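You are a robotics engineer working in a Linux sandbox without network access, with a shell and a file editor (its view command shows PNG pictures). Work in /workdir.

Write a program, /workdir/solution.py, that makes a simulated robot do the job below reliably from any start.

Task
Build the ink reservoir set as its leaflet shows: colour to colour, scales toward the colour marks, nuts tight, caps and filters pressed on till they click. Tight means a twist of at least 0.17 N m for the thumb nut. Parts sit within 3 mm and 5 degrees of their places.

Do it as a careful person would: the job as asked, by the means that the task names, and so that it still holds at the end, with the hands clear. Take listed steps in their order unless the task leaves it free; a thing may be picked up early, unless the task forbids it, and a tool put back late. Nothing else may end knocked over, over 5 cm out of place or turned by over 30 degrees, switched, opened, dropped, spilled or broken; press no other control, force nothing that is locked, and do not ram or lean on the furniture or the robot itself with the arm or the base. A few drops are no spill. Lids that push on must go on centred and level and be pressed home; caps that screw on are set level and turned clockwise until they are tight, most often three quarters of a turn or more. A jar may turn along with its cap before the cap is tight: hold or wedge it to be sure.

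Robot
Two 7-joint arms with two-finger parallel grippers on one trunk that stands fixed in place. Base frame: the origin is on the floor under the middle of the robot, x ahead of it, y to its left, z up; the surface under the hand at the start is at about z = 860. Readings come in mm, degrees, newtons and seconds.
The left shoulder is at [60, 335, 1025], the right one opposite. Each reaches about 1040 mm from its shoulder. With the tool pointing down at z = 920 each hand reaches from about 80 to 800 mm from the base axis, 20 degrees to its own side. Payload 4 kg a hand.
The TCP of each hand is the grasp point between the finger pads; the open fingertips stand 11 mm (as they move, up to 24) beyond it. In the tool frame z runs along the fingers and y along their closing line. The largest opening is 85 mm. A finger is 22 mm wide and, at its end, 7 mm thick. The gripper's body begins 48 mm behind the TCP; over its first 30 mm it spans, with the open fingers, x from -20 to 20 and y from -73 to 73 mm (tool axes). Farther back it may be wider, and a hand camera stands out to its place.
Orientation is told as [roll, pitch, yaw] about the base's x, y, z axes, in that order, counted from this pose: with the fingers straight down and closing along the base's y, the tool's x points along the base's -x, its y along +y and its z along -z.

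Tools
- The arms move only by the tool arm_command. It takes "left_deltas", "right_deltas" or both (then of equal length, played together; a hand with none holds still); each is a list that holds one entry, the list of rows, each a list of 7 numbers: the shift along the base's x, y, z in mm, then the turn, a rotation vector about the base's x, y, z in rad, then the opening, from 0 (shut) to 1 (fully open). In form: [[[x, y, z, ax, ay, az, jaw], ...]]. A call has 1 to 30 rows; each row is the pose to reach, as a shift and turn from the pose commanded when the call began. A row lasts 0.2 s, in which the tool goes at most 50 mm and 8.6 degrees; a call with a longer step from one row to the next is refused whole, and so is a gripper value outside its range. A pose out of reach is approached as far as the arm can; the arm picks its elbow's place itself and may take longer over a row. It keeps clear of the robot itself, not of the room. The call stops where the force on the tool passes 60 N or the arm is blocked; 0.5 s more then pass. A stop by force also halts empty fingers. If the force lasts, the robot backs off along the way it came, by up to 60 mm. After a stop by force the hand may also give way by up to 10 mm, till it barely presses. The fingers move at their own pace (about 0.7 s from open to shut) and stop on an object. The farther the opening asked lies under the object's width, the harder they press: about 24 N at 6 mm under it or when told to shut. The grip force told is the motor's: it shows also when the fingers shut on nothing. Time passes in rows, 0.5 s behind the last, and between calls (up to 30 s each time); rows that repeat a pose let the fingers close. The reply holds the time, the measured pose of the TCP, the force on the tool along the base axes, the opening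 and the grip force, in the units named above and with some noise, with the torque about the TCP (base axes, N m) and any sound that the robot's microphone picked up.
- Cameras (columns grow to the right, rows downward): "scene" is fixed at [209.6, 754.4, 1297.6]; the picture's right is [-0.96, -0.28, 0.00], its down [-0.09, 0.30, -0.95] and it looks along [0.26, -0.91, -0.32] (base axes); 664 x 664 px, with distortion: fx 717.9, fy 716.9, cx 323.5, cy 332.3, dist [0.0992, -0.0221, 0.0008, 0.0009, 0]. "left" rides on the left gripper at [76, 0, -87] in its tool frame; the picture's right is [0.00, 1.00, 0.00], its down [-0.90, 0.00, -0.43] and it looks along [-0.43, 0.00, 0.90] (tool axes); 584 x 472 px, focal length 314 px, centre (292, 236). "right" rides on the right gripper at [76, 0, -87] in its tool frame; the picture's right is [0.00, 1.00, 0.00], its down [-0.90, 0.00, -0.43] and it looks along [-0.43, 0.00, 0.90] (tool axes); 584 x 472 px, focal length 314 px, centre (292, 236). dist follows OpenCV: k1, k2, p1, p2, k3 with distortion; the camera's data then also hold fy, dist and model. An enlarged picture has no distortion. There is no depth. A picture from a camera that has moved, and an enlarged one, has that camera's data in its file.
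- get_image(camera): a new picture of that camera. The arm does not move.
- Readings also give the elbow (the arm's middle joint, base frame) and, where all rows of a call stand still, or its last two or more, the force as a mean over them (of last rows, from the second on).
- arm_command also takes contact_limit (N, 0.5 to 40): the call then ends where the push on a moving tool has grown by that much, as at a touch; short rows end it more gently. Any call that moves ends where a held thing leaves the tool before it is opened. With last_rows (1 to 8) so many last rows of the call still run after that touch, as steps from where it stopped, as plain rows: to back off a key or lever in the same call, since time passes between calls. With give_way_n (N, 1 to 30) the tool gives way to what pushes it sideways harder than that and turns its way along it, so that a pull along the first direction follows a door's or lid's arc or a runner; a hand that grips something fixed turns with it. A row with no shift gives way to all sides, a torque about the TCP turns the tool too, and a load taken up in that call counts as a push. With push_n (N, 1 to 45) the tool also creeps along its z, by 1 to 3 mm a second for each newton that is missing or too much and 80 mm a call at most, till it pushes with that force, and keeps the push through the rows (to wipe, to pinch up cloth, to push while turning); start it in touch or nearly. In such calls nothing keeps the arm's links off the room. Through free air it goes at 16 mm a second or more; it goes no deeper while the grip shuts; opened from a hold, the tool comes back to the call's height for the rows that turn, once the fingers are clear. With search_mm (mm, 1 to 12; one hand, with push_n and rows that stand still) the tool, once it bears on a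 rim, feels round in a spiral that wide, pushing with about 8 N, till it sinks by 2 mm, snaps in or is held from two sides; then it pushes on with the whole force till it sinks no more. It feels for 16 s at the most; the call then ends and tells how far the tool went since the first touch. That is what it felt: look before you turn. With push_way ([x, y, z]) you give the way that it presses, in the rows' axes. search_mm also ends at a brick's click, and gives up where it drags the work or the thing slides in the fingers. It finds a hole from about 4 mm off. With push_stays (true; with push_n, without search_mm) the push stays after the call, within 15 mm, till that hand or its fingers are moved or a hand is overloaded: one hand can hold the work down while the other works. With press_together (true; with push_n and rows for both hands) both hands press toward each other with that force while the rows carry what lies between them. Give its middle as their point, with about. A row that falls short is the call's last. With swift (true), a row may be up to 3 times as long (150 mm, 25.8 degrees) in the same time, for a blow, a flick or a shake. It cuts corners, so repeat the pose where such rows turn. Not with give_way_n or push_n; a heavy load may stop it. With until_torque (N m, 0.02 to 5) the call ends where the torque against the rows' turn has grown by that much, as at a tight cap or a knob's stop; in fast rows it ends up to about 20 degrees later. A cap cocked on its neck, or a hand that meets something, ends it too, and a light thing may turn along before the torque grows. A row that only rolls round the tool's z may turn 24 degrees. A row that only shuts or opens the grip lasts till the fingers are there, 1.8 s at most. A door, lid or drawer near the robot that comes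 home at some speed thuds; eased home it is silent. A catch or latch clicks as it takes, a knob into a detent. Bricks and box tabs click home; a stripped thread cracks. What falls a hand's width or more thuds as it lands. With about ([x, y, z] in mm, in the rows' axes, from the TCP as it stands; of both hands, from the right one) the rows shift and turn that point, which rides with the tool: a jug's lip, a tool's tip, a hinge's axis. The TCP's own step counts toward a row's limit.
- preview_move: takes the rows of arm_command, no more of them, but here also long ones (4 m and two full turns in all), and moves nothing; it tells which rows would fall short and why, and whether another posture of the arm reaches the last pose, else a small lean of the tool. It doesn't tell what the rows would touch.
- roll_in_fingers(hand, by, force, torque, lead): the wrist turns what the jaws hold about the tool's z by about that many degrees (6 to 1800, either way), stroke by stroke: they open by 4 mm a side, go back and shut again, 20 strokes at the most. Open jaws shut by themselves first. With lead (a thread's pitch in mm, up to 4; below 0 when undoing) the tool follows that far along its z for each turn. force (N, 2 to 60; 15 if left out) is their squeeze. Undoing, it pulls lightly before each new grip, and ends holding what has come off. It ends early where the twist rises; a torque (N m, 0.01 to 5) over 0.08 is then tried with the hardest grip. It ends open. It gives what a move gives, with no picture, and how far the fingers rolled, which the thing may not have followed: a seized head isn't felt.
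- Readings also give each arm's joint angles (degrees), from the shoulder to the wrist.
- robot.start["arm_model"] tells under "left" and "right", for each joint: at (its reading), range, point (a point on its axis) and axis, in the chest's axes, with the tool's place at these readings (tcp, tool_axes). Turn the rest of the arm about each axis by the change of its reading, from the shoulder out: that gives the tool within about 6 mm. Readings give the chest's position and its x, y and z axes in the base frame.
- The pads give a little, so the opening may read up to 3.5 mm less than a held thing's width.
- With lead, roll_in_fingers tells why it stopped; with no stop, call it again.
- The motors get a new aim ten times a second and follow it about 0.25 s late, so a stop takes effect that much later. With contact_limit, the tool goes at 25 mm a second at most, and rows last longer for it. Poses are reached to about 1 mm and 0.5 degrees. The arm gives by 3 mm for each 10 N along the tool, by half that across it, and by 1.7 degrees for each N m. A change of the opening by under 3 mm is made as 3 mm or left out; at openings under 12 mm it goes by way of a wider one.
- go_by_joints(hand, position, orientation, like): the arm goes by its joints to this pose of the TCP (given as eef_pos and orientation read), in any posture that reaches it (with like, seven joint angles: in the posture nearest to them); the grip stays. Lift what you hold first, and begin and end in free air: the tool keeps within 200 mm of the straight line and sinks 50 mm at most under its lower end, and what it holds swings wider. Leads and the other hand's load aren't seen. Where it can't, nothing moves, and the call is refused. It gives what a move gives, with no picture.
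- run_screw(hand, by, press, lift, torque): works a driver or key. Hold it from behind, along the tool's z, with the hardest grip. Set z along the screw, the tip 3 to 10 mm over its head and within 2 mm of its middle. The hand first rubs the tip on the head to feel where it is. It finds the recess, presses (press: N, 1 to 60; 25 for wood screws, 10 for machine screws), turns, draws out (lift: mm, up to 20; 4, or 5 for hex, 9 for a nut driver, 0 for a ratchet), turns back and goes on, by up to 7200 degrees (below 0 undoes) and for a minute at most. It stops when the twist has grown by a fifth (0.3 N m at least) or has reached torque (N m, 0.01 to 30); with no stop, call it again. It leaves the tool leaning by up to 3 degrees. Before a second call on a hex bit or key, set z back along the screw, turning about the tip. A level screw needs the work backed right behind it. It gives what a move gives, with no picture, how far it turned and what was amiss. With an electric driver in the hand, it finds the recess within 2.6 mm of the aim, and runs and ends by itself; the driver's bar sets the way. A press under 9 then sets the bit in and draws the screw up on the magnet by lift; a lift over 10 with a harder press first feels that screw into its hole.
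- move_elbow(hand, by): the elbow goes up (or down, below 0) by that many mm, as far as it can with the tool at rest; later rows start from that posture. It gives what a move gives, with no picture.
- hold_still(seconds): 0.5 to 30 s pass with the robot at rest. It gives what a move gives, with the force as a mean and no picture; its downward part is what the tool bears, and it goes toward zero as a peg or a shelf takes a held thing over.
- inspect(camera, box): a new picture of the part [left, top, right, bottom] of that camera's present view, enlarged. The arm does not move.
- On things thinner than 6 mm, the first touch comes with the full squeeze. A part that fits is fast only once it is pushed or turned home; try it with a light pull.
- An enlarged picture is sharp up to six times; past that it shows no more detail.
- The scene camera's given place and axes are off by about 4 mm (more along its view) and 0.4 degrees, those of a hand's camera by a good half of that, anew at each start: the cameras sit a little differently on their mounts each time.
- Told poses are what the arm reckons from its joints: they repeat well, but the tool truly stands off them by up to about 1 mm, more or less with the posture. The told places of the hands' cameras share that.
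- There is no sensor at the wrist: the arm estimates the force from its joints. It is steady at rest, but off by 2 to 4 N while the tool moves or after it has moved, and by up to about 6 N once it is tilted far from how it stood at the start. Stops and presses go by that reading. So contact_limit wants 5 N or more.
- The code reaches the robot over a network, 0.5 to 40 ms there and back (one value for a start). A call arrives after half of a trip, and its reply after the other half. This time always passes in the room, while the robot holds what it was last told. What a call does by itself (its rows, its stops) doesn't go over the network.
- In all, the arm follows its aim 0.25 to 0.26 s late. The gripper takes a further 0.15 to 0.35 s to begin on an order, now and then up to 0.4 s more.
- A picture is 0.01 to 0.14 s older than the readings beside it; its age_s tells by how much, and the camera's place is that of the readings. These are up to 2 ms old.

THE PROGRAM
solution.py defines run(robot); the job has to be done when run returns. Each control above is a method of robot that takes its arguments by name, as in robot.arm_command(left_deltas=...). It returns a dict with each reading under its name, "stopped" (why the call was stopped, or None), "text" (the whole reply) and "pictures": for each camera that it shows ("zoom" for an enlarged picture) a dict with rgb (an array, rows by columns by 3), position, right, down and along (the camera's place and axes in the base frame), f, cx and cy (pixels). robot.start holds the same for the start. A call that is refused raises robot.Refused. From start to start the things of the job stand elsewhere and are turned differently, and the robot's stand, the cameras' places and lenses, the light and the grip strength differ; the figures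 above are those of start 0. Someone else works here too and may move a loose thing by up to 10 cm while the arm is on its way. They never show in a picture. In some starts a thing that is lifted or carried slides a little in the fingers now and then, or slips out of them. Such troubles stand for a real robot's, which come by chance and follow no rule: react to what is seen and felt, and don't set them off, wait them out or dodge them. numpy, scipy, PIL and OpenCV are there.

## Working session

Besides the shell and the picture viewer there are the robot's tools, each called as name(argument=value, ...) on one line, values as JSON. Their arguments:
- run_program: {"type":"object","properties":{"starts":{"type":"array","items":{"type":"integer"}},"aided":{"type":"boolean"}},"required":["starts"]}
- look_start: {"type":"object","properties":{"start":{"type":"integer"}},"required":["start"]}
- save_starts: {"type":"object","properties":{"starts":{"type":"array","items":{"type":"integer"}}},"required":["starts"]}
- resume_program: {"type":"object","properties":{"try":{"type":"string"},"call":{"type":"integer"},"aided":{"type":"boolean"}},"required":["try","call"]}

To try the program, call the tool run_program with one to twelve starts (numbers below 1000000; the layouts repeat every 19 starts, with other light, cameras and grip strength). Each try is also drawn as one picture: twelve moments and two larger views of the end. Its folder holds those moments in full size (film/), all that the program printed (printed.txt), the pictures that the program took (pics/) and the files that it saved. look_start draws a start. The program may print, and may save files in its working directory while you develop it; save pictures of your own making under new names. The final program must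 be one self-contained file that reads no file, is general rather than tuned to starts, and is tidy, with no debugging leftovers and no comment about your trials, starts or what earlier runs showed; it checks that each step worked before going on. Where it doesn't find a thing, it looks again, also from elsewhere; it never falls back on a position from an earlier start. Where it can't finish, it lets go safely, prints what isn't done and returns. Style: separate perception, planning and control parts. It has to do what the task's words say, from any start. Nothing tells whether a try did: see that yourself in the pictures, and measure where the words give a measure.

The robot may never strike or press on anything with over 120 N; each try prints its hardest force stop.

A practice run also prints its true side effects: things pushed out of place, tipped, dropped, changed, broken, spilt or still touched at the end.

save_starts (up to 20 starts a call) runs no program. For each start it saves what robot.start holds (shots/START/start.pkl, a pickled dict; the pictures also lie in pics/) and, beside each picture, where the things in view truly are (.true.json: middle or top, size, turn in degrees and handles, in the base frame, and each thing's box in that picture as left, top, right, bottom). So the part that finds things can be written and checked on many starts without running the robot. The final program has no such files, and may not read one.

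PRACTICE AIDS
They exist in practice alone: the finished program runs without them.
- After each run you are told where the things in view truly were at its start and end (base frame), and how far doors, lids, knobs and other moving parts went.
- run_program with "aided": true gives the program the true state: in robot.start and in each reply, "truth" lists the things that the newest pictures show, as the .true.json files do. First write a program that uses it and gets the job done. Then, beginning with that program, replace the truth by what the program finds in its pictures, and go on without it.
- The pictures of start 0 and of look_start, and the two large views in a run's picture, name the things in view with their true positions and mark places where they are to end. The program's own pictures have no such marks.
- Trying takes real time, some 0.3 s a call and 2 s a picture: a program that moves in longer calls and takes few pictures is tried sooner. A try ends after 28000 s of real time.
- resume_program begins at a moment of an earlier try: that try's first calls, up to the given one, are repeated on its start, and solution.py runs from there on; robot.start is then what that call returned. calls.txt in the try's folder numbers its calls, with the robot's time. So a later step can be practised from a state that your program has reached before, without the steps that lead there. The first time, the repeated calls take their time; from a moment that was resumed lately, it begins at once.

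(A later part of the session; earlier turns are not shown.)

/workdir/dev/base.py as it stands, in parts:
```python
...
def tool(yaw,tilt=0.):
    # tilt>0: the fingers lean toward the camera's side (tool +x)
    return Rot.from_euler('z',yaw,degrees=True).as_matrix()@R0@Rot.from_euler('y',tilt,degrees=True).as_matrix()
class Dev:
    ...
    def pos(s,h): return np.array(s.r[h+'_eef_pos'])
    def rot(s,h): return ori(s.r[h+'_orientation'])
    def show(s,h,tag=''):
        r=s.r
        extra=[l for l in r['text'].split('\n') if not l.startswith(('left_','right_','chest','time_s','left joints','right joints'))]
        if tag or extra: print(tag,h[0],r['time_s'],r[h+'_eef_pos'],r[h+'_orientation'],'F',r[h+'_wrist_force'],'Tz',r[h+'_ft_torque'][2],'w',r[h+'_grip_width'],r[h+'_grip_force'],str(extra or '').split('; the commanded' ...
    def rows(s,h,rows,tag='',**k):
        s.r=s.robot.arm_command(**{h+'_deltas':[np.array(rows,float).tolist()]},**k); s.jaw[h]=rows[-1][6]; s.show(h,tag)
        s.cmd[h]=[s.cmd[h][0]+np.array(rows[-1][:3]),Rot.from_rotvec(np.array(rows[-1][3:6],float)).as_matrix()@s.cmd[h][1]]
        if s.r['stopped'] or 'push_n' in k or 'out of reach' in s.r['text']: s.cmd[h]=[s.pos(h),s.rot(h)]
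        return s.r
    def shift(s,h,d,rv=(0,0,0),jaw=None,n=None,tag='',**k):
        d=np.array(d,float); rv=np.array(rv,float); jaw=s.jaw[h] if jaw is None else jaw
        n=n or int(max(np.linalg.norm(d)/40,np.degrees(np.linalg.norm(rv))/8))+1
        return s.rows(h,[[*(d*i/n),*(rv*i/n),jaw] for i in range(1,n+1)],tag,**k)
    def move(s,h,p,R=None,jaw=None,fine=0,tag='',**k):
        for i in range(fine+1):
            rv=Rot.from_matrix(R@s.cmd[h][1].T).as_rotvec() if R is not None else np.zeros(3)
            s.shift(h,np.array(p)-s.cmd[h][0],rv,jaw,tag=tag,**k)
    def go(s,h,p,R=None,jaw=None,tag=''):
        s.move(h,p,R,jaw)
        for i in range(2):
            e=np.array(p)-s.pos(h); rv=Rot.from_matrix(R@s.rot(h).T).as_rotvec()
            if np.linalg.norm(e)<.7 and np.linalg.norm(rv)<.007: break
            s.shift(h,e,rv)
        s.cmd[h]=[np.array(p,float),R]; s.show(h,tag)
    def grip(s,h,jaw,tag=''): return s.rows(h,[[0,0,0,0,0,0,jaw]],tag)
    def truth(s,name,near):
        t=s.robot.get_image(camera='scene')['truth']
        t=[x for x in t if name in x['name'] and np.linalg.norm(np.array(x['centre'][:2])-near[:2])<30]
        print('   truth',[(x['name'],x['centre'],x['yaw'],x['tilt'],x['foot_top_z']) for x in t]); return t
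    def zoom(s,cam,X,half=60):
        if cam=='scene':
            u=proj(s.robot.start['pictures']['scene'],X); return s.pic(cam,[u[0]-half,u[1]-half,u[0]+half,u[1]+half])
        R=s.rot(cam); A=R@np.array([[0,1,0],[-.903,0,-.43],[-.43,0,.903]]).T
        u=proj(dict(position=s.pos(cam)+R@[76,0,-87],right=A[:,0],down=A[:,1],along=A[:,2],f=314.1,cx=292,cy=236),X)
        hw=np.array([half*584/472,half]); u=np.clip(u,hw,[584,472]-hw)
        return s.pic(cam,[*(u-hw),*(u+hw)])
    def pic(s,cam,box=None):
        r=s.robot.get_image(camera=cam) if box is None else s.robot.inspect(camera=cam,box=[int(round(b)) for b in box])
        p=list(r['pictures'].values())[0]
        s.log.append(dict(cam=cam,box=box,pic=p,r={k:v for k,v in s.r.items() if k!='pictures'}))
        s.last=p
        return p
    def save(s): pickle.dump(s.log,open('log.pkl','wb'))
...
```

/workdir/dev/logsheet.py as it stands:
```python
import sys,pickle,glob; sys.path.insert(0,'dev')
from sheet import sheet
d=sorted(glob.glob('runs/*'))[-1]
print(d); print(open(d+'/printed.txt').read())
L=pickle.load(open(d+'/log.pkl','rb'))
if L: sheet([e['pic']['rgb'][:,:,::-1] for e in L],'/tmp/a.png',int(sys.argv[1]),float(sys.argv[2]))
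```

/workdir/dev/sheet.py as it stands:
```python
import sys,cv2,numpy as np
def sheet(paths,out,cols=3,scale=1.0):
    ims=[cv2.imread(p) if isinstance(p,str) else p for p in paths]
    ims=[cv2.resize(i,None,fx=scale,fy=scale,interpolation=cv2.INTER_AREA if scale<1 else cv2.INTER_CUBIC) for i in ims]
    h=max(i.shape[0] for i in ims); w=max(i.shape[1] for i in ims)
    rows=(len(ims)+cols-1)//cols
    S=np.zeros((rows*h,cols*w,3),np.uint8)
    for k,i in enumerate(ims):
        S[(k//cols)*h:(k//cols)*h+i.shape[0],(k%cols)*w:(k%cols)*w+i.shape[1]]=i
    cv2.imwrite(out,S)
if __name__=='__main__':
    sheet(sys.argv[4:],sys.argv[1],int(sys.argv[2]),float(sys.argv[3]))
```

```bash
cd /workdir; cat > dev/e7.py <<'E'
def run(robot):
    D=Dev(robot); D.jaw['right']=32/85; D.jaw['left']=68/85
    def roll(h,**k):
        D.r=robot.roll_in_fingers(hand=h,**k); D.show(h,'roll'); D.cmd[h]=[D.pos(h),D.rot(h)]
    h='right'
    D.move(h,[500,-300,1040],tool(-140)); D.move(h,[480,-330,1040],tool(-90))
    h='left'; post=(608,66)
    D.go(h,[560,66,1040],tool(90),jaw=32/85)
    D.zoom(h,[600,-25,950],110)
    D.go(h,[*post,1010],tool(90))
    D.go(h,[*post,952+24.2+3],tool(90),tag='at')
    for k in range(2):
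        roll(h,by=720,lead=1,force=15,torque=0.3); t=D.truth('nut',np.array(post)); print(D.r['text'])
    D.jaw[h]=32/85
    D.shift(h,[0,0,25]); D.move(h,[450,300,1080],D.cmd[h][1])
    h='right'
    for name,(x,y,z),T,top in [('pink filler',(572,-299,866),(588.5,-75),951),('black vent',(411,-182,860),(623.5,25),959)]:
        R=tool(-90,15)
        D.go(h,[x,y,1000],R,jaw=32/85)
        c=np.array([x,y,z+7 if 'filler' in name else z+14.]); P=c-R[:,2]*(24.3-4)
        D.go(h,P+[0,0,30],R); D.zoom(h,c)
        D.go(h,P,R,tag='at'); D.grip(h,0,'grip')
        D.move(h,[P[0],P[1],1020],R)
        off=P-[x,y,z]
        Q=np.array([*T,top])+off
        D.move(h,[Q[0],Q[1],1020],R)
        D.go(h,Q+[0,0,8],R,tag='hover'); D.zoom(h,[*T,top])
        D.shift(h,[0,0,-20],n=12,contact_limit=6,tag='touch'); D.truth(name,np.array(T))
        D.shift(h,[0,0,0],n=3,push_n=20,search_mm=3,push_way=[0,0,-1],tag='search'); print(D.r['text'][-600:]); D.truth(name,np.array(T))
        D.zoom(h,[*T,top])
        D.rows(h,[[0,0,0,0,0,0,0]]*10,'press',push_n=30,push_way=[0,0,-1]); D.truth(name,np.array(T))
        D.grip(h,30/85); D.shift(h,[0,0,25]); D.go(h,[Q[0],Q[1],1020],R);D.zoom(h,[*T,top]); D.truth(name,np.array(T))
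    D.save()
E
cat dev/base.py dev/e7.py > solution.py
```

```text
(no output)
```

resume_program(try="012_start0", call=238, aided=true)

```text
start 0: the program ran to its end; ended at 658 s after 71 calls; force stops 0; side effects: none; picture: runs/013_start0/film.png
truly, at the start (base frame, mm): port seal middle [402.0, 18.0, 865.0], turned -92.0 degrees; black reservoir middle [633.0, 133.0, 910.0], turned 165.0 degrees; port seal middle [411.0, -75.0, 868.0], turned -106.0 degrees; blue reservoir middle [459.0, 139.0, 910.0], turned 26.0 degrees; port seal middle [532.0, -47.0, 871.0], turned -104.0 degrees; pink reservoir middle [616.0, 215.0, 910.0], turned -88.0 degrees; port seal middle [505.0, -266.0, 871.0], turned -104.0 degrees; yellow reservoir middle [536.0, 199.0, 910.0], turned 31.0 degrees; strap bar middle [461.0, -50.0, 878.0], turned -90.0 degrees; thumb nut middle [690.0, -313.0, 867.0], turned -104.0 degrees; thumb nut middle [688.0, -263.0, 867.0], turned -62.0 degrees; black filler cap middle [637.0, -291.0, 873.0], turned 162.0 degrees; blue filler cap middle [508.0, -181.0, 873.0], turned -35.0 degrees; pink filler cap middle [572.0, -299.0, 873.0], turned 170.0 degrees; yellow filler cap middle [442.0, -320.0, 873.0], turned -103.0 degrees; black vent filter middle [411.0, -182.0, 870.0], turned -23.0 degrees
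truly, at the end (base frame, mm): black reservoir middle [591.0, -5.0, 919.0], turned -78.0 degrees; blue reservoir middle [602.0, -53.0, 921.0], turned -78.0 degrees; pink reservoir middle [613.0, -102.0, 923.0], turned -78.0 degrees; yellow reservoir middle [624.0, -150.0, 925.0], turned -78.0 degrees; strap bar middle [610.0, -77.0, 955.0], turned -77.0 degrees; thumb nut middle [584.0, 37.0, 961.0], turned -116.0 degrees; black filler cap middle [637.0, -291.0, 873.0], turned 162.0 degrees; blue filler cap middle [508.0, -181.0, 873.0], turned -35.0 degrees; pink filler cap middle [594.0, -105.0, 958.0], turned 179.0 degrees; yellow filler cap middle [442.0, -320.0, 873.0], turned -103.0 degrees; black vent filter middle [643.0, 30.0, 874.0], turned -20.0 degrees; pink vent filter middle [520.0, -105.0, 876.0], turned -138.0 degrees; yellow vent filter middle [620.0, -237.0, 876.0], turned -51.0 degrees; reservoir holder middle [608.0, -78.0, 922.0], turned -78.0 degrees; brown job board middle [546.0, -50.0, 867.0], turned -90.0 degrees; teal t-shirt middle [558.0, 380.0, 882.0], its own corners (two of the hem, then the upper outer ends) [[507.0, 357.0, 863.0], [562.0, 386.0, 862.0], [590.0, 318.0, 861.0], [514.0, 495.0, 861.0]], the middle of its top edge [603.0, 415.0, 862.0], 22% lying open
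nk and bears again, or is held from two sides
wrist_force: [-0.3, -1.8, 1.4]
right_mean force: [-1.47, -1.75, 8.2]
right_ft_torque: [0.26, 0.09, 0.01]
right_grip_width: 20.8
right_grip_force: 24.1
right_joint angles: [5.6, 37.4, -25.9, 72.9, 5.5, 64.0, 61.5]
right_elbow: [313.1, -311.0, 1361.0]
right joints allow a turn about the tool's z of: [270.0, -150.0]
the right tool went since the first touch: [-5.8, 2.1, -6.8]
chest position: [0.1, 0.1, 1024.9]
chest axes: [[1.0, 0.0, 0.0], [0.0, 1.0, 0.0], [0.0, 0.0, 1.0]]
stopped in row 3 (right hand): it sank and bears again, or is held from two sides; the commanded pose is now the measured one
   truth [('pink filler cap', [584.0, -73.0, 952.0], 166.0, 5, [944.0, 960.0])]
press r 607.8 [583.1, -78.1, 969.3] [4.4, 13.3, -90.3] F [-8.8, -5.7, 30.0] Tz -0.01 w 20.8 23.9 ['heard: snap']
   truth [('pink filler cap', [585.0, -73.0, 950.0], 166.0, 5, [942.0, 959.0])]
   truth []
at r 619.3 [411.4, -186.9, 893.7] [0.1, 15.3, -89.7] F [-0.4, 0.4, -0.7] Tz -0.14 w 32.9 0.0 
grip r 624.9 [415.8, -187.3, 894.6] [0.1, 15.3, -89.4] F [5.8, -0.9, -0.7] Tz -0.08 w 18.9 23.6 
hover r 630.1 [623.5, 19.6, 1000.7] [0.0, 14.9, -90.0] F [1.2, -0.3, -0.6] Tz -0.08 w 17.7 23.8 
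touch r 633.1 [623.3, 20.3, 980.0] [-0.1, 14.9, -90.0] F [0.4, -1.0, -0.7] Tz -0.16 w 17.7 24.2 
   truth [('black vent filter', [623.0, 26.0, 956.0], -22.0, 2, [945.0, 966.0])]
search r 650.7 [623.8, 20.5, 973.9] [0.1, 15.0, -89.5] F [-1.3, -2.4, 6.0] Tz -0.11 w 17.7 23.7 ['the right tool went since the first touch: [-0.5, 0.1, -0.5]']
left_elbow: [143.9, 354.0, 1436.1]
right_eef_pos: [623.8, 20.5, 973.9]
right_orientation: [0.1, 15.0, -89.5]
right_wrist_force: [-1.3, -2.4, 6.0]
right_mean force: [0.21, -0.35, 7.23]
right_ft_torque: [0.14, -0.39, -0.11]
right_grip_width: 17.7
right_grip_force: 23.7
right_joint angles: [16.3, 50.4, -25.9, 47.3, 7.2, 77.1, 57.2]
right_elbow: [371.1, -245.0, 1295.1]
right joints allow a turn about the tool's z of: [250.0, -130.0]
the right tool went since the first touch: [-0.5, 0.1, -0.5]
chest position: [-0.2, 0.1, 1024.6]
chest axes: [[1.0, 0.0, 0.0002], [0.0, 1.0, 0.0], [-0.0002, 0.0, 1.0]]
   truth [('black vent filter', [624.0, 26.0, 950.0], -22.0, 2, [939.0, 960.0])]
press r 653.4 [626.5, 24.0, 972.2] [1.0, 15.8, -88.3] F [2.2, -1.1, 29.4] Tz -0.14 w 17.7 24.2 
   truth [('black vent filter', [627.0, 30.0, 948.0], -21.0, 1, [938.0, 958.0])]
   truth [('black vent filter', [643.0, 30.0, 874.0], -20.0, 75, [861.0, 888.0])]
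```

```bash
cd /workdir; python3 dev/logsheet.py 3 0.7 | grep -v "^left_\|^right_\|^chest\|^time_s" | head -40 | cut -c1-330
```

```text
runs/013_start0
at l 442.0 [608.3, 66.2, 979.1] [-0.3, 0.0, 90.0] F [0.1, 1.4, -2.4] Tz -0.08 w 31.9 0.1 
roll l 501.7 [608.7, 67.2, 977.9] [-0.2, 0.3, 29.3] F [-0.9, 1.2, -1.1] Tz 0.05 w 36.3 0.0 ['fingers rolled: 589.0', 'strokes: 6', 'stopped: the twist at the wrist rose to the torque asked for']
   truth [('thumb nut', [608.0, 66.0, 958.0], -125.0, 0, [951.0, 965.0])]
fingers rolled: 589.0
strokes: 6
stopped: the twist at the wrist rose to the torque asked for
roll l 577.8 [608.6, 66.6, 977.1] [0.1, 0.2, 91.7] F [-2.1, -0.2, -0.9] Tz 0.01 w 37.2 0.1 ['fingers rolled: 479.0', 'strokes: 8']
   truth [('thumb nut', [608.0, 66.0, 958.0], -129.0, 0, [951.0, 965.0])]
fingers rolled: 479.0
strokes: 8
at r 586.1 [571.4, -304.5, 892.9] [-0.4, 15.0, -90.1] F [1.5, -1.6, -0.6] Tz -0.2 w 31.9 0.1 
grip r 587.2 [571.4, -304.5, 892.8] [-0.4, 15.0, -90.1] F [1.1, -1.6, -0.7] Tz -0.17 w 20.8 23.8 
hover r 592.5 [589.0, -81.0, 985.8] [-0.1, 15.0, -90.1] F [1.3, -0.4, 0.7] Tz 0.07 w 20.8 23.9 
touch r 594.7 [588.5, -80.6, 978.3] [-0.1, 15.0, -90.1] F [0.3, -1.2, 1.7] Tz 0.11 w 20.8 24.0 ["stopped in row 8 (right hand): contact
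   truth [('pink filler cap', [589.0, -75.0, 959.0], 169.0, 0, [952.0, 966.0])]
search r 605.1 [583.1, -78.2, 971.1] [3.0, 13.2, -90.6] F [-0.3, -1.8, 1.4] Tz 0.01 w 20.8 24.1 ['the right tool went since the first touch: [-5.8, 2.1, -6.8]', 'stopped in row 3 (right hand): it sank and bears again, or is held from two sides
wrist_force: [-0.3, -1.8, 1.4]
right joints allow a turn about the tool's z of: [270.0, -150.0]
the right tool went since the first touch: [-5.8, 2.1, -6.8]
stopped in row 3 (right hand): it sank and bears again, or is held from two sides; the commanded pose is now the measured one
   truth [('pink filler cap', [584.0, -73.0, 952.0], 166.0, 5, [944.0, 960.0])]
press r 607.8 [583.1, -78.1, 969.3] [4.4, 13.3, -90.3] F [-8.8, -5.7, 30.0] Tz -0.01 w 20.8 23.9 ['heard: snap']
   truth [('pink filler cap', [585.0, -73.0, 950.0], 166.0, 5, [942.0, 959.0])]
   truth []
at r 619.3 [411.4, -186.9, 893.7] [0.1, 15.3, -89.7] F [-0.4, 0.4, -0.7] Tz -0.14 w 32.9 0.0 
grip r 624.9 [415.8, -187.3, 894.6] [0.1, 15.3, -89.4] F [5.8, -0.9, -0.7] Tz -0.08 w 18.9 23.6 
hover r 630.1 [623.5, 19.6, 1000.7] [0.0, 14.9, -90.0] F [1.2, -0.3, -0.6] Tz -0.08 w 17.7 23.8 
touch r 633.1 [623.3, 20.3, 980.0] [-0.1, 14.9, -90.0] F [0.4, -1.0, -0.7] Tz -0.16 w 17.7 24.2 
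   truth [('black vent filter', [623.0, 26.0, 956.0], -22.0, 2, [945.0, 966.0])]
search r 650.7 [623.8, 20.5, 973.9] [0.1, 15.0, -89.5] F [-1.3, -2.4, 6.0] Tz -0.11 w 17.7 23.7 ['the right tool went since the first touch: [-0.5, 0.1, -0.5]']
right joints allow a turn about the tool's z of: [250.0, -130.0]
the right tool went since the first touch: [-0.5, 0.1, -0.5]
   truth [('black vent filter', [624.0, 26.0, 950.0], -22.0, 2, [939.0, 960.0])]
press r 653.4 [626.5, 24.0, 972.2] [1.0, 15.8, -88.3] F [2.2, -1.1, 29.4] Tz -0.14 w 17.7 24.2 
   truth [('black vent filter', [627.0, 30.0, 948.0], -21.0, 1, [938.0, 958.0])]
   truth [('black vent filter', [643.0, 30.0, 874.0], -20.0, 75, [861.0, 888.0])]
```

View /tmp/a.png

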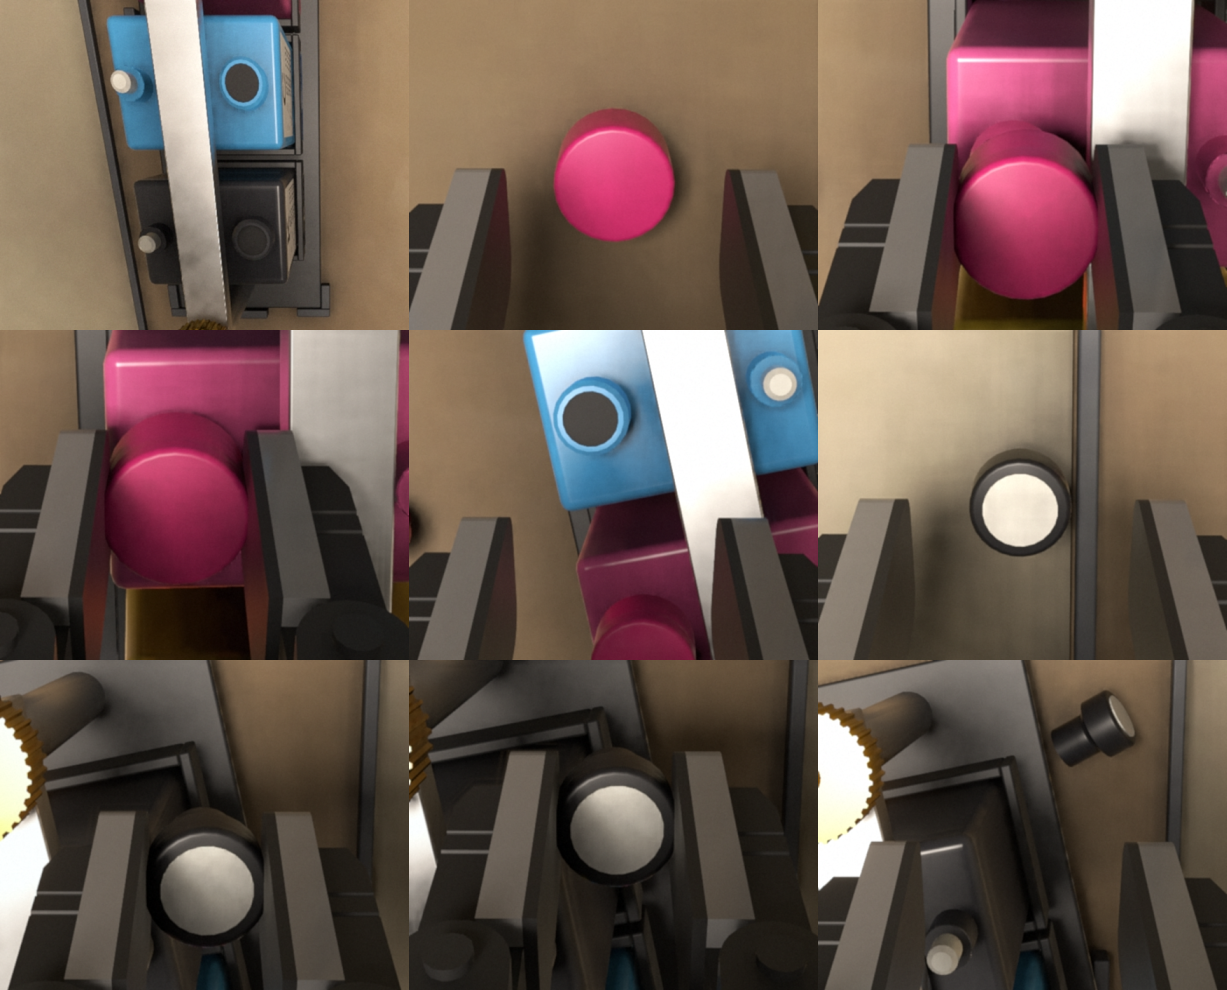

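```bash
cd /workdir; sed -n 238,270p runs/013_start0/calls.txt | tr '\n' ';'; cat > dev/e8.py <<'E'
def run(robot):
    D=Dev(robot); D.jaw['right']=32/85; D.jaw['left']=36/85
    h='left'; post=(608,66)
    R=D.rot(h)
    def seq(jaw,sign,n=8,step=3):
        out=[]
        for i in range(n):
            r=D.rows(h,[[0,0,0,0,0,sign*np.radians(step),jaw]]*3); out.append(r['left_ft_torque'][2])
        print(jaw,sign,out,D.r['left_orientation'],D.r['left_grip_force']); D.truth('nut',np.array(post))
    seq(36/85,-1); seq(36/85,1); 
    D.grip(h,0); seq(0,-1,12); D.grip(h,36/85); seq(36/85,1,4,9)
    for k in range(2):
        D.grip(h,0)
        r=D.rows(h,[[0,0,0,0,0,-np.radians(4)*i,0] for i in range(1,16)],'turn',until_torque=0.2)
        D.truth('nut',np.array(post))
        D.grip(h,36/85)
        r=D.rows(h,[[0,0,0,0,0,-np.radians(4)*i,36/85] for i in range(1,16)],'free',until_torque=0.2)
        D.move(h,D.cmd[h][0],R)
    D.shift(h,[0,0,25]); D.move(h,[450,300,1080],D.cmd[h][1])
    h='right'
    for name,(x,y,z),T,top,yaw,tilt,side in [('pink filler',(572,-299,866),(588.5,-75),951,0,15,-2),('black vent',(411,-182,860),(623.5,25),959,0,15,1)]:
        R=tool(yaw,tilt*-1)
        if 'vent' in name: R=tool(0,-10)
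        D.go(h,[x,y,1000],R,jaw=28/85)
        c=np.array([x+side,y,z+7 if 'filler' in name else z+14.]); P=c-R[:,2]*(24.3-4)
        D.go(h,P+[0,0,30],R); D.zoom(h,c)
        D.go(h,P,R,tag='at'); D.grip(h,0,'grip')
        D.move(h,[P[0],P[1],1020],R)
        off=P-[x,y,z]
        Q=np.array([*T,top])+off
        D.move(h,[Q[0],Q[1],1010],R)
        D.go(h,Q+[0,0,8],R,tag='hover'); D.zoom(h,[*T,top])
        D.shift(h,[0,0,-20],n=12,contact_limit=6,tag='touch'); D.truth(name,np.array(T))
        for f in (8,15,25):
            D.rows(h,[[0,0,0,0,0,0,0]]*6,'press%d'%f,push_n=f,push_way=[0,0,-1]); D.truth(name,np.array(T))
        D.grip(h,28/85); D.shift(h,[0,0,25]); D.go(h,[Q[0],Q[1],1010],R);D.zoom(h,[*T,top]); D.truth(name,np.array(T))
    D.save()
E
cat dev/base.py dev/e8.py > solution.py
```

```text
238 429.3 s arm_command;239 431.6 s arm_command;240 433.6 s arm_command;241 436.3 s arm_command;242 437.1 s arm_command;243 437.8 s arm_command;244 437.9 s inspect;245 438.9 s arm_command;246 439.7 s arm_command;247 440.4 s arm_command;248 441.1 s arm_command;249 442.0 s arm_command;250 501.7 s roll_in_fingers;251 501.8 s get_image;252 577.8 s roll_in_fingers;253 577.9 s get_image;254 579.1 s arm_command;255 581.4 s arm_command;256 582.7 s arm_command;257 583.8 s arm_command;258 583.8 s inspect;259 584.6 s arm_command;260 585.3 s arm_command;261 586.1 s arm_command;262 587.2 s arm_command;263 588.5 s arm_command;264 590.3 s arm_command;265 591.0 s arm_command;266 591.8 s arm_command;267 592.5 s arm_command;268 592.5 s inspect;269 594.7 s arm_command;270 594.8 s get_image;
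```

resume_program(try="013_start0", call=251, aided=true)

```text
start 0: the program ran to its end; ended at 619 s after 107 calls; force stops 0; side effects: none; picture: runs/014_start0/film.png
truly, at the start (base frame, mm): port seal middle [402.0, 18.0, 865.0], turned -92.0 degrees; black reservoir middle [633.0, 133.0, 910.0], turned 165.0 degrees; port seal middle [411.0, -75.0, 868.0], turned -106.0 degrees; blue reservoir middle [459.0, 139.0, 910.0], turned 26.0 degrees; port seal middle [532.0, -47.0, 871.0], turned -104.0 degrees; pink reservoir middle [616.0, 215.0, 910.0], turned -88.0 degrees; port seal middle [505.0, -266.0, 871.0], turned -104.0 degrees; yellow reservoir middle [536.0, 199.0, 910.0], turned 31.0 degrees; strap bar middle [461.0, -50.0, 878.0], turned -90.0 degrees; thumb nut middle [690.0, -313.0, 867.0], turned -104.0 degrees; thumb nut middle [688.0, -263.0, 867.0], turned -62.0 degrees; black filler cap middle [637.0, -291.0, 873.0], turned 162.0 degrees; blue filler cap middle [508.0, -181.0, 873.0], turned -35.0 degrees; pink filler cap middle [572.0, -299.0, 873.0], turned 170.0 degrees; yellow filler cap middle [442.0, -320.0, 873.0], turned -103.0 degrees; black vent filter middle [411.0, -182.0, 870.0], turned -23.0 degrees
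truly, at the end (base frame, mm): black reservoir middle [605.0, 26.0, 915.0], turned -90.0 degrees; blue reservoir middle [604.0, -25.0, 915.0], turned -90.0 degrees; pink reservoir middle [605.0, -75.0, 915.0], turned -90.0 degrees; yellow reservoir middle [604.0, -125.0, 915.0], turned -90.0 degrees; strap bar middle [608.0, -50.0, 947.0], turned -90.0 degrees; thumb nut middle [608.0, 67.0, 958.0], turned -127.0 degrees; black filler cap middle [637.0, -291.0, 873.0], turned 162.0 degrees; blue filler cap middle [508.0, -181.0, 873.0], turned -35.0 degrees; pink filler cap middle [588.0, -75.0, 950.0], turned 170.0 degrees; yellow filler cap middle [442.0, -320.0, 873.0], turned -103.0 degrees; black vent filter middle [625.0, 26.0, 962.0], turned -24.0 degrees; blue vent filter middle [686.0, -157.0, 870.0], turned -63.0 degrees; pink vent filter middle [520.0, -105.0, 876.0], turned -138.0 degrees; reservoir holder middle [604.0, -49.0, 915.0], turned -90.0 degrees; brown job board middle [546.0, -50.0, 867.0], turned -90.0 degrees; teal t-shirt middle [558.0, 380.0, 882.0], its own corners (two of the hem, then the upper outer ends) [[507.0, 357.0, 863.0], [562.0, 386.0, 862.0], [590.0, 318.0, 861.0], [514.0, 495.0, 861.0]], the middle of its top edge [603.0, 415.0, 862.0], 22% lying open
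6 23.8 ['stopped in row 8 (left hand): the torque grew by the amount asked
   truth [('thumb nut', [608.0, 66.0, 958.0], -127.0, 0, [951.0, 965.0])]
free l 561.8 [609.3, 66.7, 978.0] [-0.2, 0.3, -53.3] F [0.3, 0.3, -1.6] Tz 0.09 w 36.0 0.1 
at r 574.3 [564.8, -299.5, 893.2] [0.1, -14.8, -0.1] F [1.2, -1.8, -0.5] Tz 0.03 w 27.9 0.1 
grip r 575.4 [564.8, -299.5, 893.1] [0.1, -14.8, -0.1] F [1.1, -1.8, -0.4] Tz 0.04 w 20.8 24.0 
hover r 580.7 [581.5, -75.6, 986.1] [0.1, -15.1, -0.2] F [0.7, -0.1, -0.8] Tz 0.02 w 20.8 23.9 
touch r 583.8 [581.0, -75.0, 971.1] [0.1, -15.0, -0.2] F [0.0, -1.3, 1.2] Tz -0.03 w 20.8 23.6 ["stopped in row 12 (right hand): contact
   truth [('pink filler cap', [588.0, -75.0, 951.0], 170.0, 0, [944.0, 959.0])]
press8 r 585.6 [581.0, -74.8, 970.8] [0.1, -15.4, -0.2] F [-1.2, -2.2, 7.9] Tz -0.04 w 20.8 23.7 
   truth [('pink filler cap', [588.0, -74.0, 951.0], 170.0, 0, [944.0, 958.0])]
press15 r 587.4 [580.8, -74.8, 969.4] [0.2, -15.7, -0.3] F [-3.0, -3.8, 15.3] Tz -0.03 w 20.8 23.6 ['heard: snap']
   truth [('pink filler cap', [588.0, -74.0, 950.0], 170.0, 0, [943.0, 957.0])]
press25 r 589.2 [580.9, -74.8, 968.9] [0.1, -15.9, -0.3] F [-6.3, -5.1, 25.1] Tz 0.0 w 20.8 23.5 
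   truth [('pink filler cap', [588.0, -74.0, 950.0], 170.0, 0, [943.0, 957.0])]
   truth [('pink filler cap', [588.0, -75.0, 950.0], 170.0, 0, [943.0, 957.0])]
at r 600.3 [408.8, -181.7, 893.9] [0.2, -10.0, 0.1] F [0.0, -0.5, -0.2] Tz -0.13 w 27.9 0.0 
grip r 601.6 [408.7, -181.6, 893.9] [0.2, -9.9, 0.1] F [0.2, -0.1, -0.2] Tz -0.12 w 18.0 24.5 
hover r 605.8 [621.1, 25.4, 1000.7] [0.2, -10.0, 0.1] F [-0.1, 0.9, 0.6] Tz -0.07 w 18.0 24.0 
touch r 608.9 [622.0, 25.5, 987.0] [0.2, -9.9, 0.1] F [0.9, -0.4, 1.2] Tz -0.11 w 18.0 23.5 ["stopped in row 12 (right hand): contact
   truth [('black vent filter', [624.0, 26.0, 963.0], -23.0, 0, [953.0, 973.0])]
press8 r 610.7 [621.9, 25.5, 986.8] [0.4, -10.3, 0.0] F [1.1, 0.2, 7.6] Tz -0.09 w 18.0 23.7 
   truth [('black vent filter', [624.0, 26.0, 963.0], -24.0, 0, [953.0, 973.0])]
press15 r 612.5 [622.1, 24.9, 985.3] [0.4, -10.6, 0.0] F [-0.4, -0.7, 14.4] Tz -0.08 w 18.0 23.2 ['heard: snap']
   truth [('black vent filter', [625.0, 26.0, 962.0], -24.0, 1, [952.0, 972.0])]
press25 r 614.3 [622.6, 25.4, 977.7] [0.6, -10.9, 0.0] F [0.4, -0.3, 18.8] Tz -0.11 w 17.7 23.6 
   truth [('black vent filter', [625.0, 26.0, 962.0], -24.0, 1, [952.0, 972.0])]
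   truth [('black vent filter', [625.0, 26.0, 962.0], -24.0, 0, [952.0, 972.0])]
```

```bash
cd /workdir; python3 dev/logsheet.py 3 0.6 | cut -c1-260
```

```text
runs/014_start0
0.4235294117647059 -1 [0.13, 0.1, -0.01, -0.01, 0.14, 0.11, 0.07, 0.04] [-0.2, 0.2, 5.6] 0.0
   truth [('thumb nut', [608.0, 66.0, 958.0], -125.0, 0, [951.0, 965.0])]
0.4235294117647059 1 [0.08, 0.19, 0.05, -0.01, 0.0, -0.11, 0.03, 0.05] [-0.2, 0.3, 29.4] 0.0
   truth [('thumb nut', [608.0, 66.0, 958.0], -125.0, 0, [951.0, 965.0])]
0 -1 [0.25, 0.19, 0.14, 0.08, 0.09, 0.14, 0.38, 0.2, 0.08, 0.27, 0.21, 0.02] [0.0, 0.3, -6.0] 23.8
   truth [('thumb nut', [608.0, 66.0, 958.0], -127.0, 0, [951.0, 965.0])]
0.4235294117647059 1 [0.02, 0.02, 0.02, 0.12] [-0.1, 0.3, 29.7] 0.0
   truth [('thumb nut', [608.0, 66.0, 958.0], -127.0, 0, [951.0, 965.0])]
turn l 544.7 [609.0, 66.8, 978.1] [-0.1, 0.3, 6.6] F [-1.1, -0.2, -1.6] Tz 0.06 w 23.6 23.7 ['stopped in row 8 (left hand): the torque grew by the amount asked
   truth [('thumb nut', [608.0, 66.0, 958.0], -127.0, 0, [951.0, 965.0])]
free l 549.8 [609.0, 66.6, 978.1] [-0.4, 0.1, -53.2] F [-1.0, 0.4, -1.8] Tz 0.03 w 36.0 0.1 
turn l 555.7 [609.6, 67.0, 978.1] [-0.2, 0.5, 6.3] F [-1.3, 3.1, -2.9] Tz -0.07 w 23.6 23.8 ['stopped in row 8 (left hand): the torque grew by the amount asked
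   truth [('thumb nut', [608.0, 66.0, 958.0], -127.0, 0, [951.0, 965.0])]
free l 561.8 [609.3, 66.7, 978.0] [-0.2, 0.3, -53.3] F [0.3, 0.3, -1.6] Tz 0.09 w 36.0 0.1 
at r 574.3 [564.8, -299.5, 893.2] [0.1, -14.8, -0.1] F [1.2, -1.8, -0.5] Tz 0.03 w 27.9 0.1 
grip r 575.4 [564.8, -299.5, 893.1] [0.1, -14.8, -0.1] F [1.1, -1.8, -0.4] Tz 0.04 w 20.8 24.0 
hover r 580.7 [581.5, -75.6, 986.1] [0.1, -15.1, -0.2] F [0.7, -0.1, -0.8] Tz 0.02 w 20.8 23.9 
touch r 583.8 [581.0, -75.0, 971.1] [0.1, -15.0, -0.2] F [0.0, -1.3, 1.2] Tz -0.03 w 20.8 23.6 ["stopped in row 12 (right hand): contact
   truth [('pink filler cap', [588.0, -75.0, 951.0], 170.0, 0, [944.0, 959.0])]
press8 r 585.6 [581.0, -74.8, 970.8] [0.1, -15.4, -0.2] F [-1.2, -2.2, 7.9] Tz -0.04 w 20.8 23.7 
   truth [('pink filler cap', [588.0, -74.0, 951.0], 170.0, 0, [944.0, 958.0])]
press15 r 587.4 [580.8, -74.8, 969.4] [0.2, -15.7, -0.3] F [-3.0, -3.8, 15.3] Tz -0.03 w 20.8 23.6 ['heard: snap']
   truth [('pink filler cap', [588.0, -74.0, 950.0], 170.0, 0, [943.0, 957.0])]
press25 r 589.2 [580.9, -74.8, 968.9] [0.1, -15.9, -0.3] F [-6.3, -5.1, 25.1] Tz 0.0 w 20.8 23.5 
   truth [('pink filler cap', [588.0, -74.0, 950.0], 170.0, 0, [943.0, 957.0])]
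   truth [('pink filler cap', [588.0, -75.0, 950.0], 170.0, 0, [943.0, 957.0])]
at r 600.3 [408.8, -181.7, 893.9] [0.2, -10.0, 0.1] F [0.0, -0.5, -0.2] Tz -0.13 w 27.9 0.0 
grip r 601.6 [408.7, -181.6, 893.9] [0.2, -9.9, 0.1] F [0.2, -0.1, -0.2] Tz -0.12 w 18.0 24.5 
hover r 605.8 [621.1, 25.4, 1000.7] [0.2, -10.0, 0.1] F [-0.1, 0.9, 0.6] Tz -0.07 w 18.0 24.0 
touch r 608.9 [622.0, 25.5, 987.0] [0.2, -9.9, 0.1] F [0.9, -0.4, 1.2] Tz -0.11 w 18.0 23.5 ["stopped in row 12 (right hand): contact
   truth [('black vent filter', [624.0, 26.0, 963.0], -23.0, 0, [953.0, 973.0])]
press8 r 610.7 [621.9, 25.5, 986.8] [0.4, -10.3, 0.0] F [1.1, 0.2, 7.6] Tz -0.09 w 18.0 23.7 
   truth [('black vent filter', [624.0, 26.0, 963.0], -24.0, 0, [953.0, 973.0])]
press15 r 612.5 [622.1, 24.9, 985.3] [0.4, -10.6, 0.0] F [-0.4, -0.7, 14.4] Tz -0.08 w 18.0 23.2 ['heard: snap']
   truth [('black vent filter', [625.0, 26.0, 962.0], -24.0, 1, [952.0, 972.0])]
press25 r 614.3 [622.6, 25.4, 977.7] [0.6, -10.9, 0.0] F [0.4, -0.3, 18.8] Tz -0.11 w 17.7 23.6 
   truth [('black vent filter', [625.0, 26.0, 962.0], -24.0, 1, [952.0, 972.0])]
   truth [('black vent filter', [625.0, 26.0, 962.0], -24.0, 0, [952.0, 972.0])]
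```

```bash
cd /workdir; sed -i "s/if tag or extra: print(/if (tag or extra) and not getattr(s,'quiet',0): print(/" dev/base.py; cat > dev/e9.py <<'E'
def run(robot):
    D=Dev(robot); D.quiet=1
    def fingers(h):
        D.pic(h,[60,230,260,392]); D.pic(h,[324,230,524,392]); D.pic(h)
    fingers('left'); fingers('right')
    D.move('left',[350,450,1150],tool(0))
    h='right'
    for yaw,tilt,p in [(0,-10,(600,-50,1030)),(-90,15,(600,-110,1020)),(-180,25,(560,-50,1040))]:
        D.move(h,[520,-150,1050],tool(yaw/2+(-45 if yaw==-180 else 0),0)); D.go(h,p,tool(yaw,tilt)); D.pic(h)
        for X in [(604,66,890),(604,0,880),(604,-100,880),(604,-166,890),(608,66,950),(608,-166,950),(461,10,875),(461,-110,875),(461,-166,880),(532,-47,871),(520,-105,876),(508,-181,873)]:
            D.zoom(h,X,60)
    for yaw,tilt,p in [(-180,25,(640,-290,980)),(-90,10,(670,-320,960)),(0,-10,(690,-290,950))]:
        D.move(h,[600,-300,1020],D.cmd[h][1]); D.move(h,[600,-300,1020],tool(yaw,tilt)); D.go(h,p,tool(yaw,tilt)); D.pic(h)
        for X in [(688,-263,867),(637,-291,873),(620,-237,876),(675,-345,870)]:
            D.zoom(h,X,50)
    D.go(h,[460,-300,1000],tool(0,0)); D.pic(h); D.zoom(h,(417,-345,868),50)
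    for w in (56,30,18):
        D.grip(h,w/85); D.pic(h,[170,200,414,397])
    D.move(h,[350,-450,1150],tool(0))
    h='left'
    for yaw,tilt,p in [(0,-10,(580,150,1040)),(90,15,(560,170,1040)),(180,25,(520,170,1050))]:
        D.move(h,[480,200,1070],D.cmd[h][1]); D.move(h,[480,200,1070],tool(yaw,tilt)); D.go(h,p,tool(yaw,tilt)); D.pic(h)
        for X in [(633,133,920),(459,139,920),(616,215,920),(536,199,920),(417,245,868),(675,245,868)]:
            D.zoom(h,X,100)
    D.save()
E
cat dev/base.py dev/e9.py > solution.py
```

```text
(no output)
```

run_program(starts=[0], aided=true)

```text
start 0: the program ran to its end; ended at 65 s after 128 calls; force stops 0; side effects: none; picture: runs/015_start0/film.png
truly, at the start (base frame, mm): port seal middle [402.0, 18.0, 865.0], turned -92.0 degrees; black reservoir middle [633.0, 133.0, 910.0], turned 165.0 degrees; port seal middle [411.0, -75.0, 868.0], turned -106.0 degrees; blue reservoir middle [459.0, 139.0, 910.0], turned 26.0 degrees; port seal middle [532.0, -47.0, 871.0], turned -104.0 degrees; pink reservoir middle [616.0, 215.0, 910.0], turned -88.0 degrees; port seal middle [505.0, -266.0, 871.0], turned -104.0 degrees; yellow reservoir middle [536.0, 199.0, 910.0], turned 31.0 degrees; strap bar middle [461.0, -50.0, 878.0], turned -90.0 degrees; thumb nut middle [690.0, -313.0, 867.0], turned -104.0 degrees; thumb nut middle [688.0, -263.0, 867.0], turned -62.0 degrees; black filler cap middle [637.0, -291.0, 873.0], turned 162.0 degrees; blue filler cap middle [508.0, -181.0, 873.0], turned -35.0 degrees; pink filler cap middle [572.0, -299.0, 873.0], turned 170.0 degrees; yellow filler cap middle [442.0, -320.0, 873.0], turned -103.0 degrees; black vent filter middle [411.0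, -182.0, 870.0], turned -23.0 degrees
truly, at the end (base frame, mm): port seal middle [402.0, 18.0, 865.0], turned -92.0 degrees; black reservoir middle [633.0, 133.0, 910.0], turned 165.0 degrees; port seal middle [411.0, -75.0, 868.0], turned -106.0 degrees; blue reservoir middle [459.0, 139.0, 910.0], turned 26.0 degrees; port seal middle [532.0, -47.0, 871.0], turned -104.0 degrees; pink reservoir middle [616.0, 215.0, 910.0], turned -88.0 degrees; port seal middle [505.0, -266.0, 871.0], turned -104.0 degrees; yellow reservoir middle [536.0, 199.0, 910.0], turned 31.0 degrees; strap bar middle [461.0, -50.0, 878.0], turned -90.0 degrees; thumb nut middle [690.0, -313.0, 867.0], turned -104.0 degrees; thumb nut middle [688.0, -263.0, 867.0], turned -62.0 degrees; black filler cap middle [637.0, -291.0, 873.0], turned 162.0 degrees; blue filler cap middle [508.0, -181.0, 873.0], turned -35.0 degrees; pink filler cap middle [572.0, -299.0, 873.0], turned 170.0 degrees; yellow filler cap middle [442.0, -320.0, 873.0], turned -103.0 degrees; black vent filter middle [411.0, -182.0, 870.0], turned -23.0 degrees
```

```bash
cd /workdir; cat > dev/show.py <<'E'
import sys,pickle; sys.path.insert(0,'dev')
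from sheet import sheet
L=pickle.load(open(sys.argv[1]+'/log.pkl','rb')); print(len(L))
sheet([L[int(i)]['pic']['rgb'][:,:,::-1] for i in sys.argv[4:]],'/tmp/a.png',int(sys.argv[2]),float(sys.argv[3]))
E
python3 dev/show.py runs/015_start0 3 0.85 0 1 7 8 20 33 11 13 26
```

```text
86
```

View /tmp/a.png

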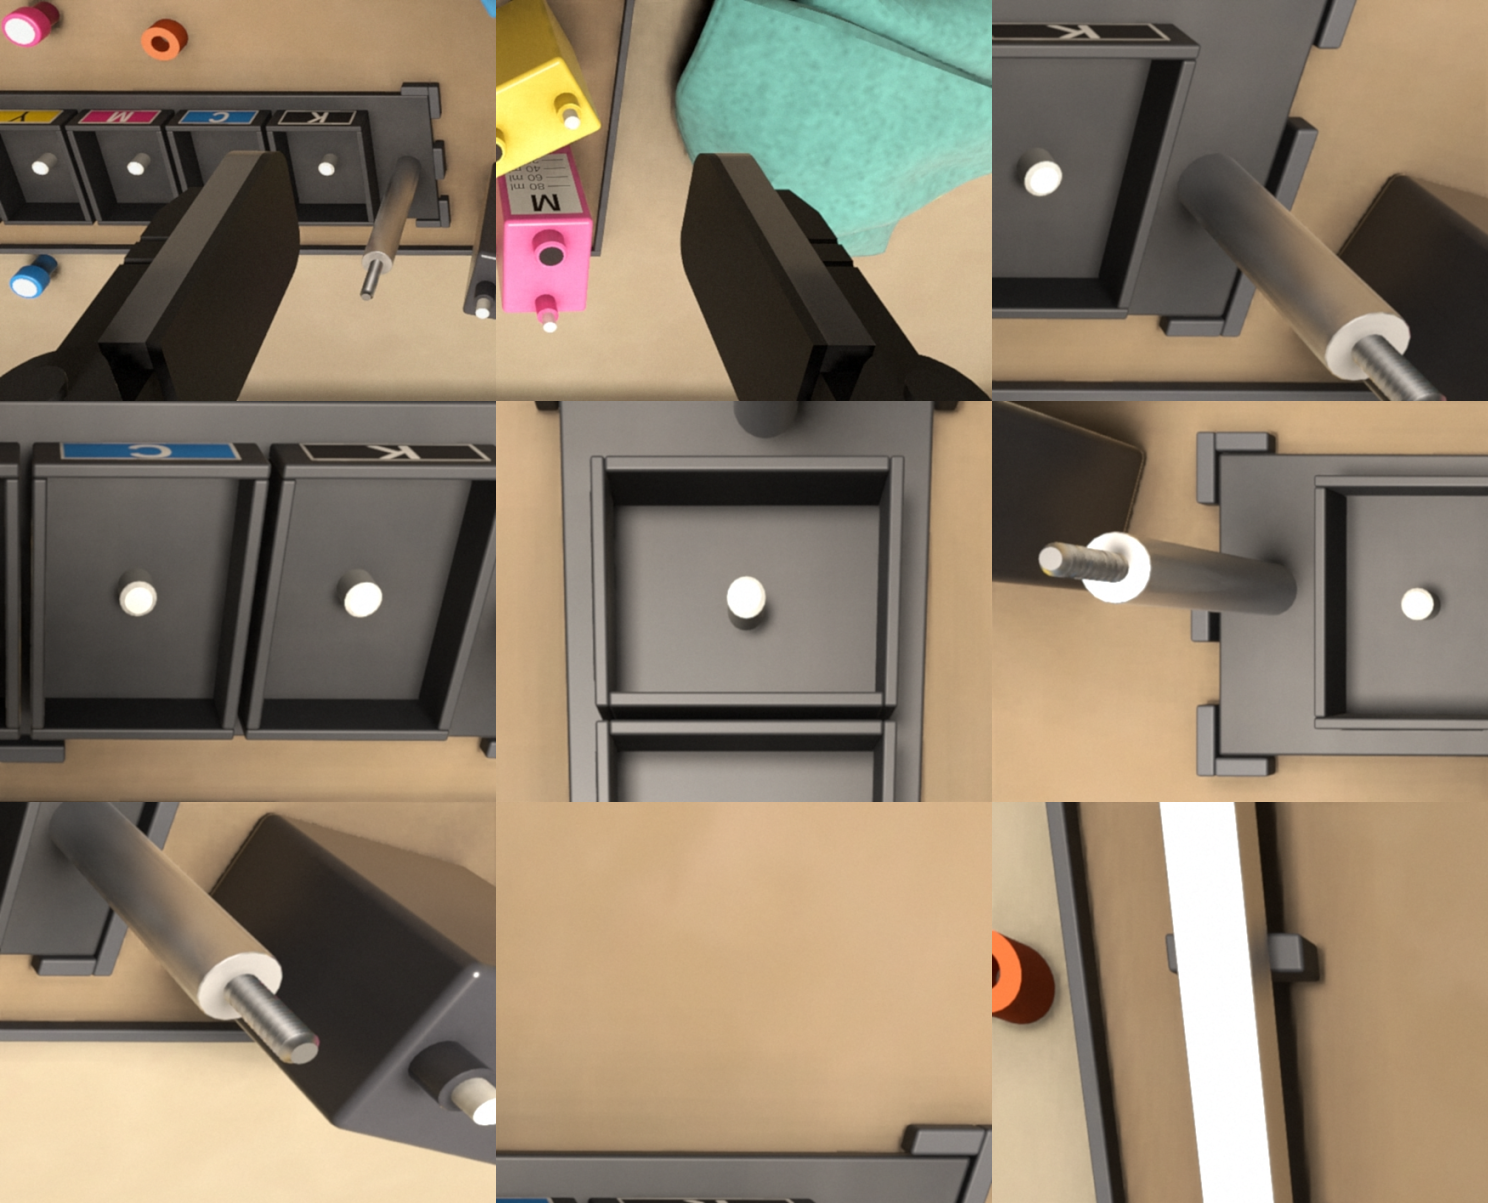

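```bash
cd /workdir; python3 dev/show.py runs/015_start0 4 0.66 46 48 56 57 58 52 29 42 66 67 74 82
```

```text
86
```

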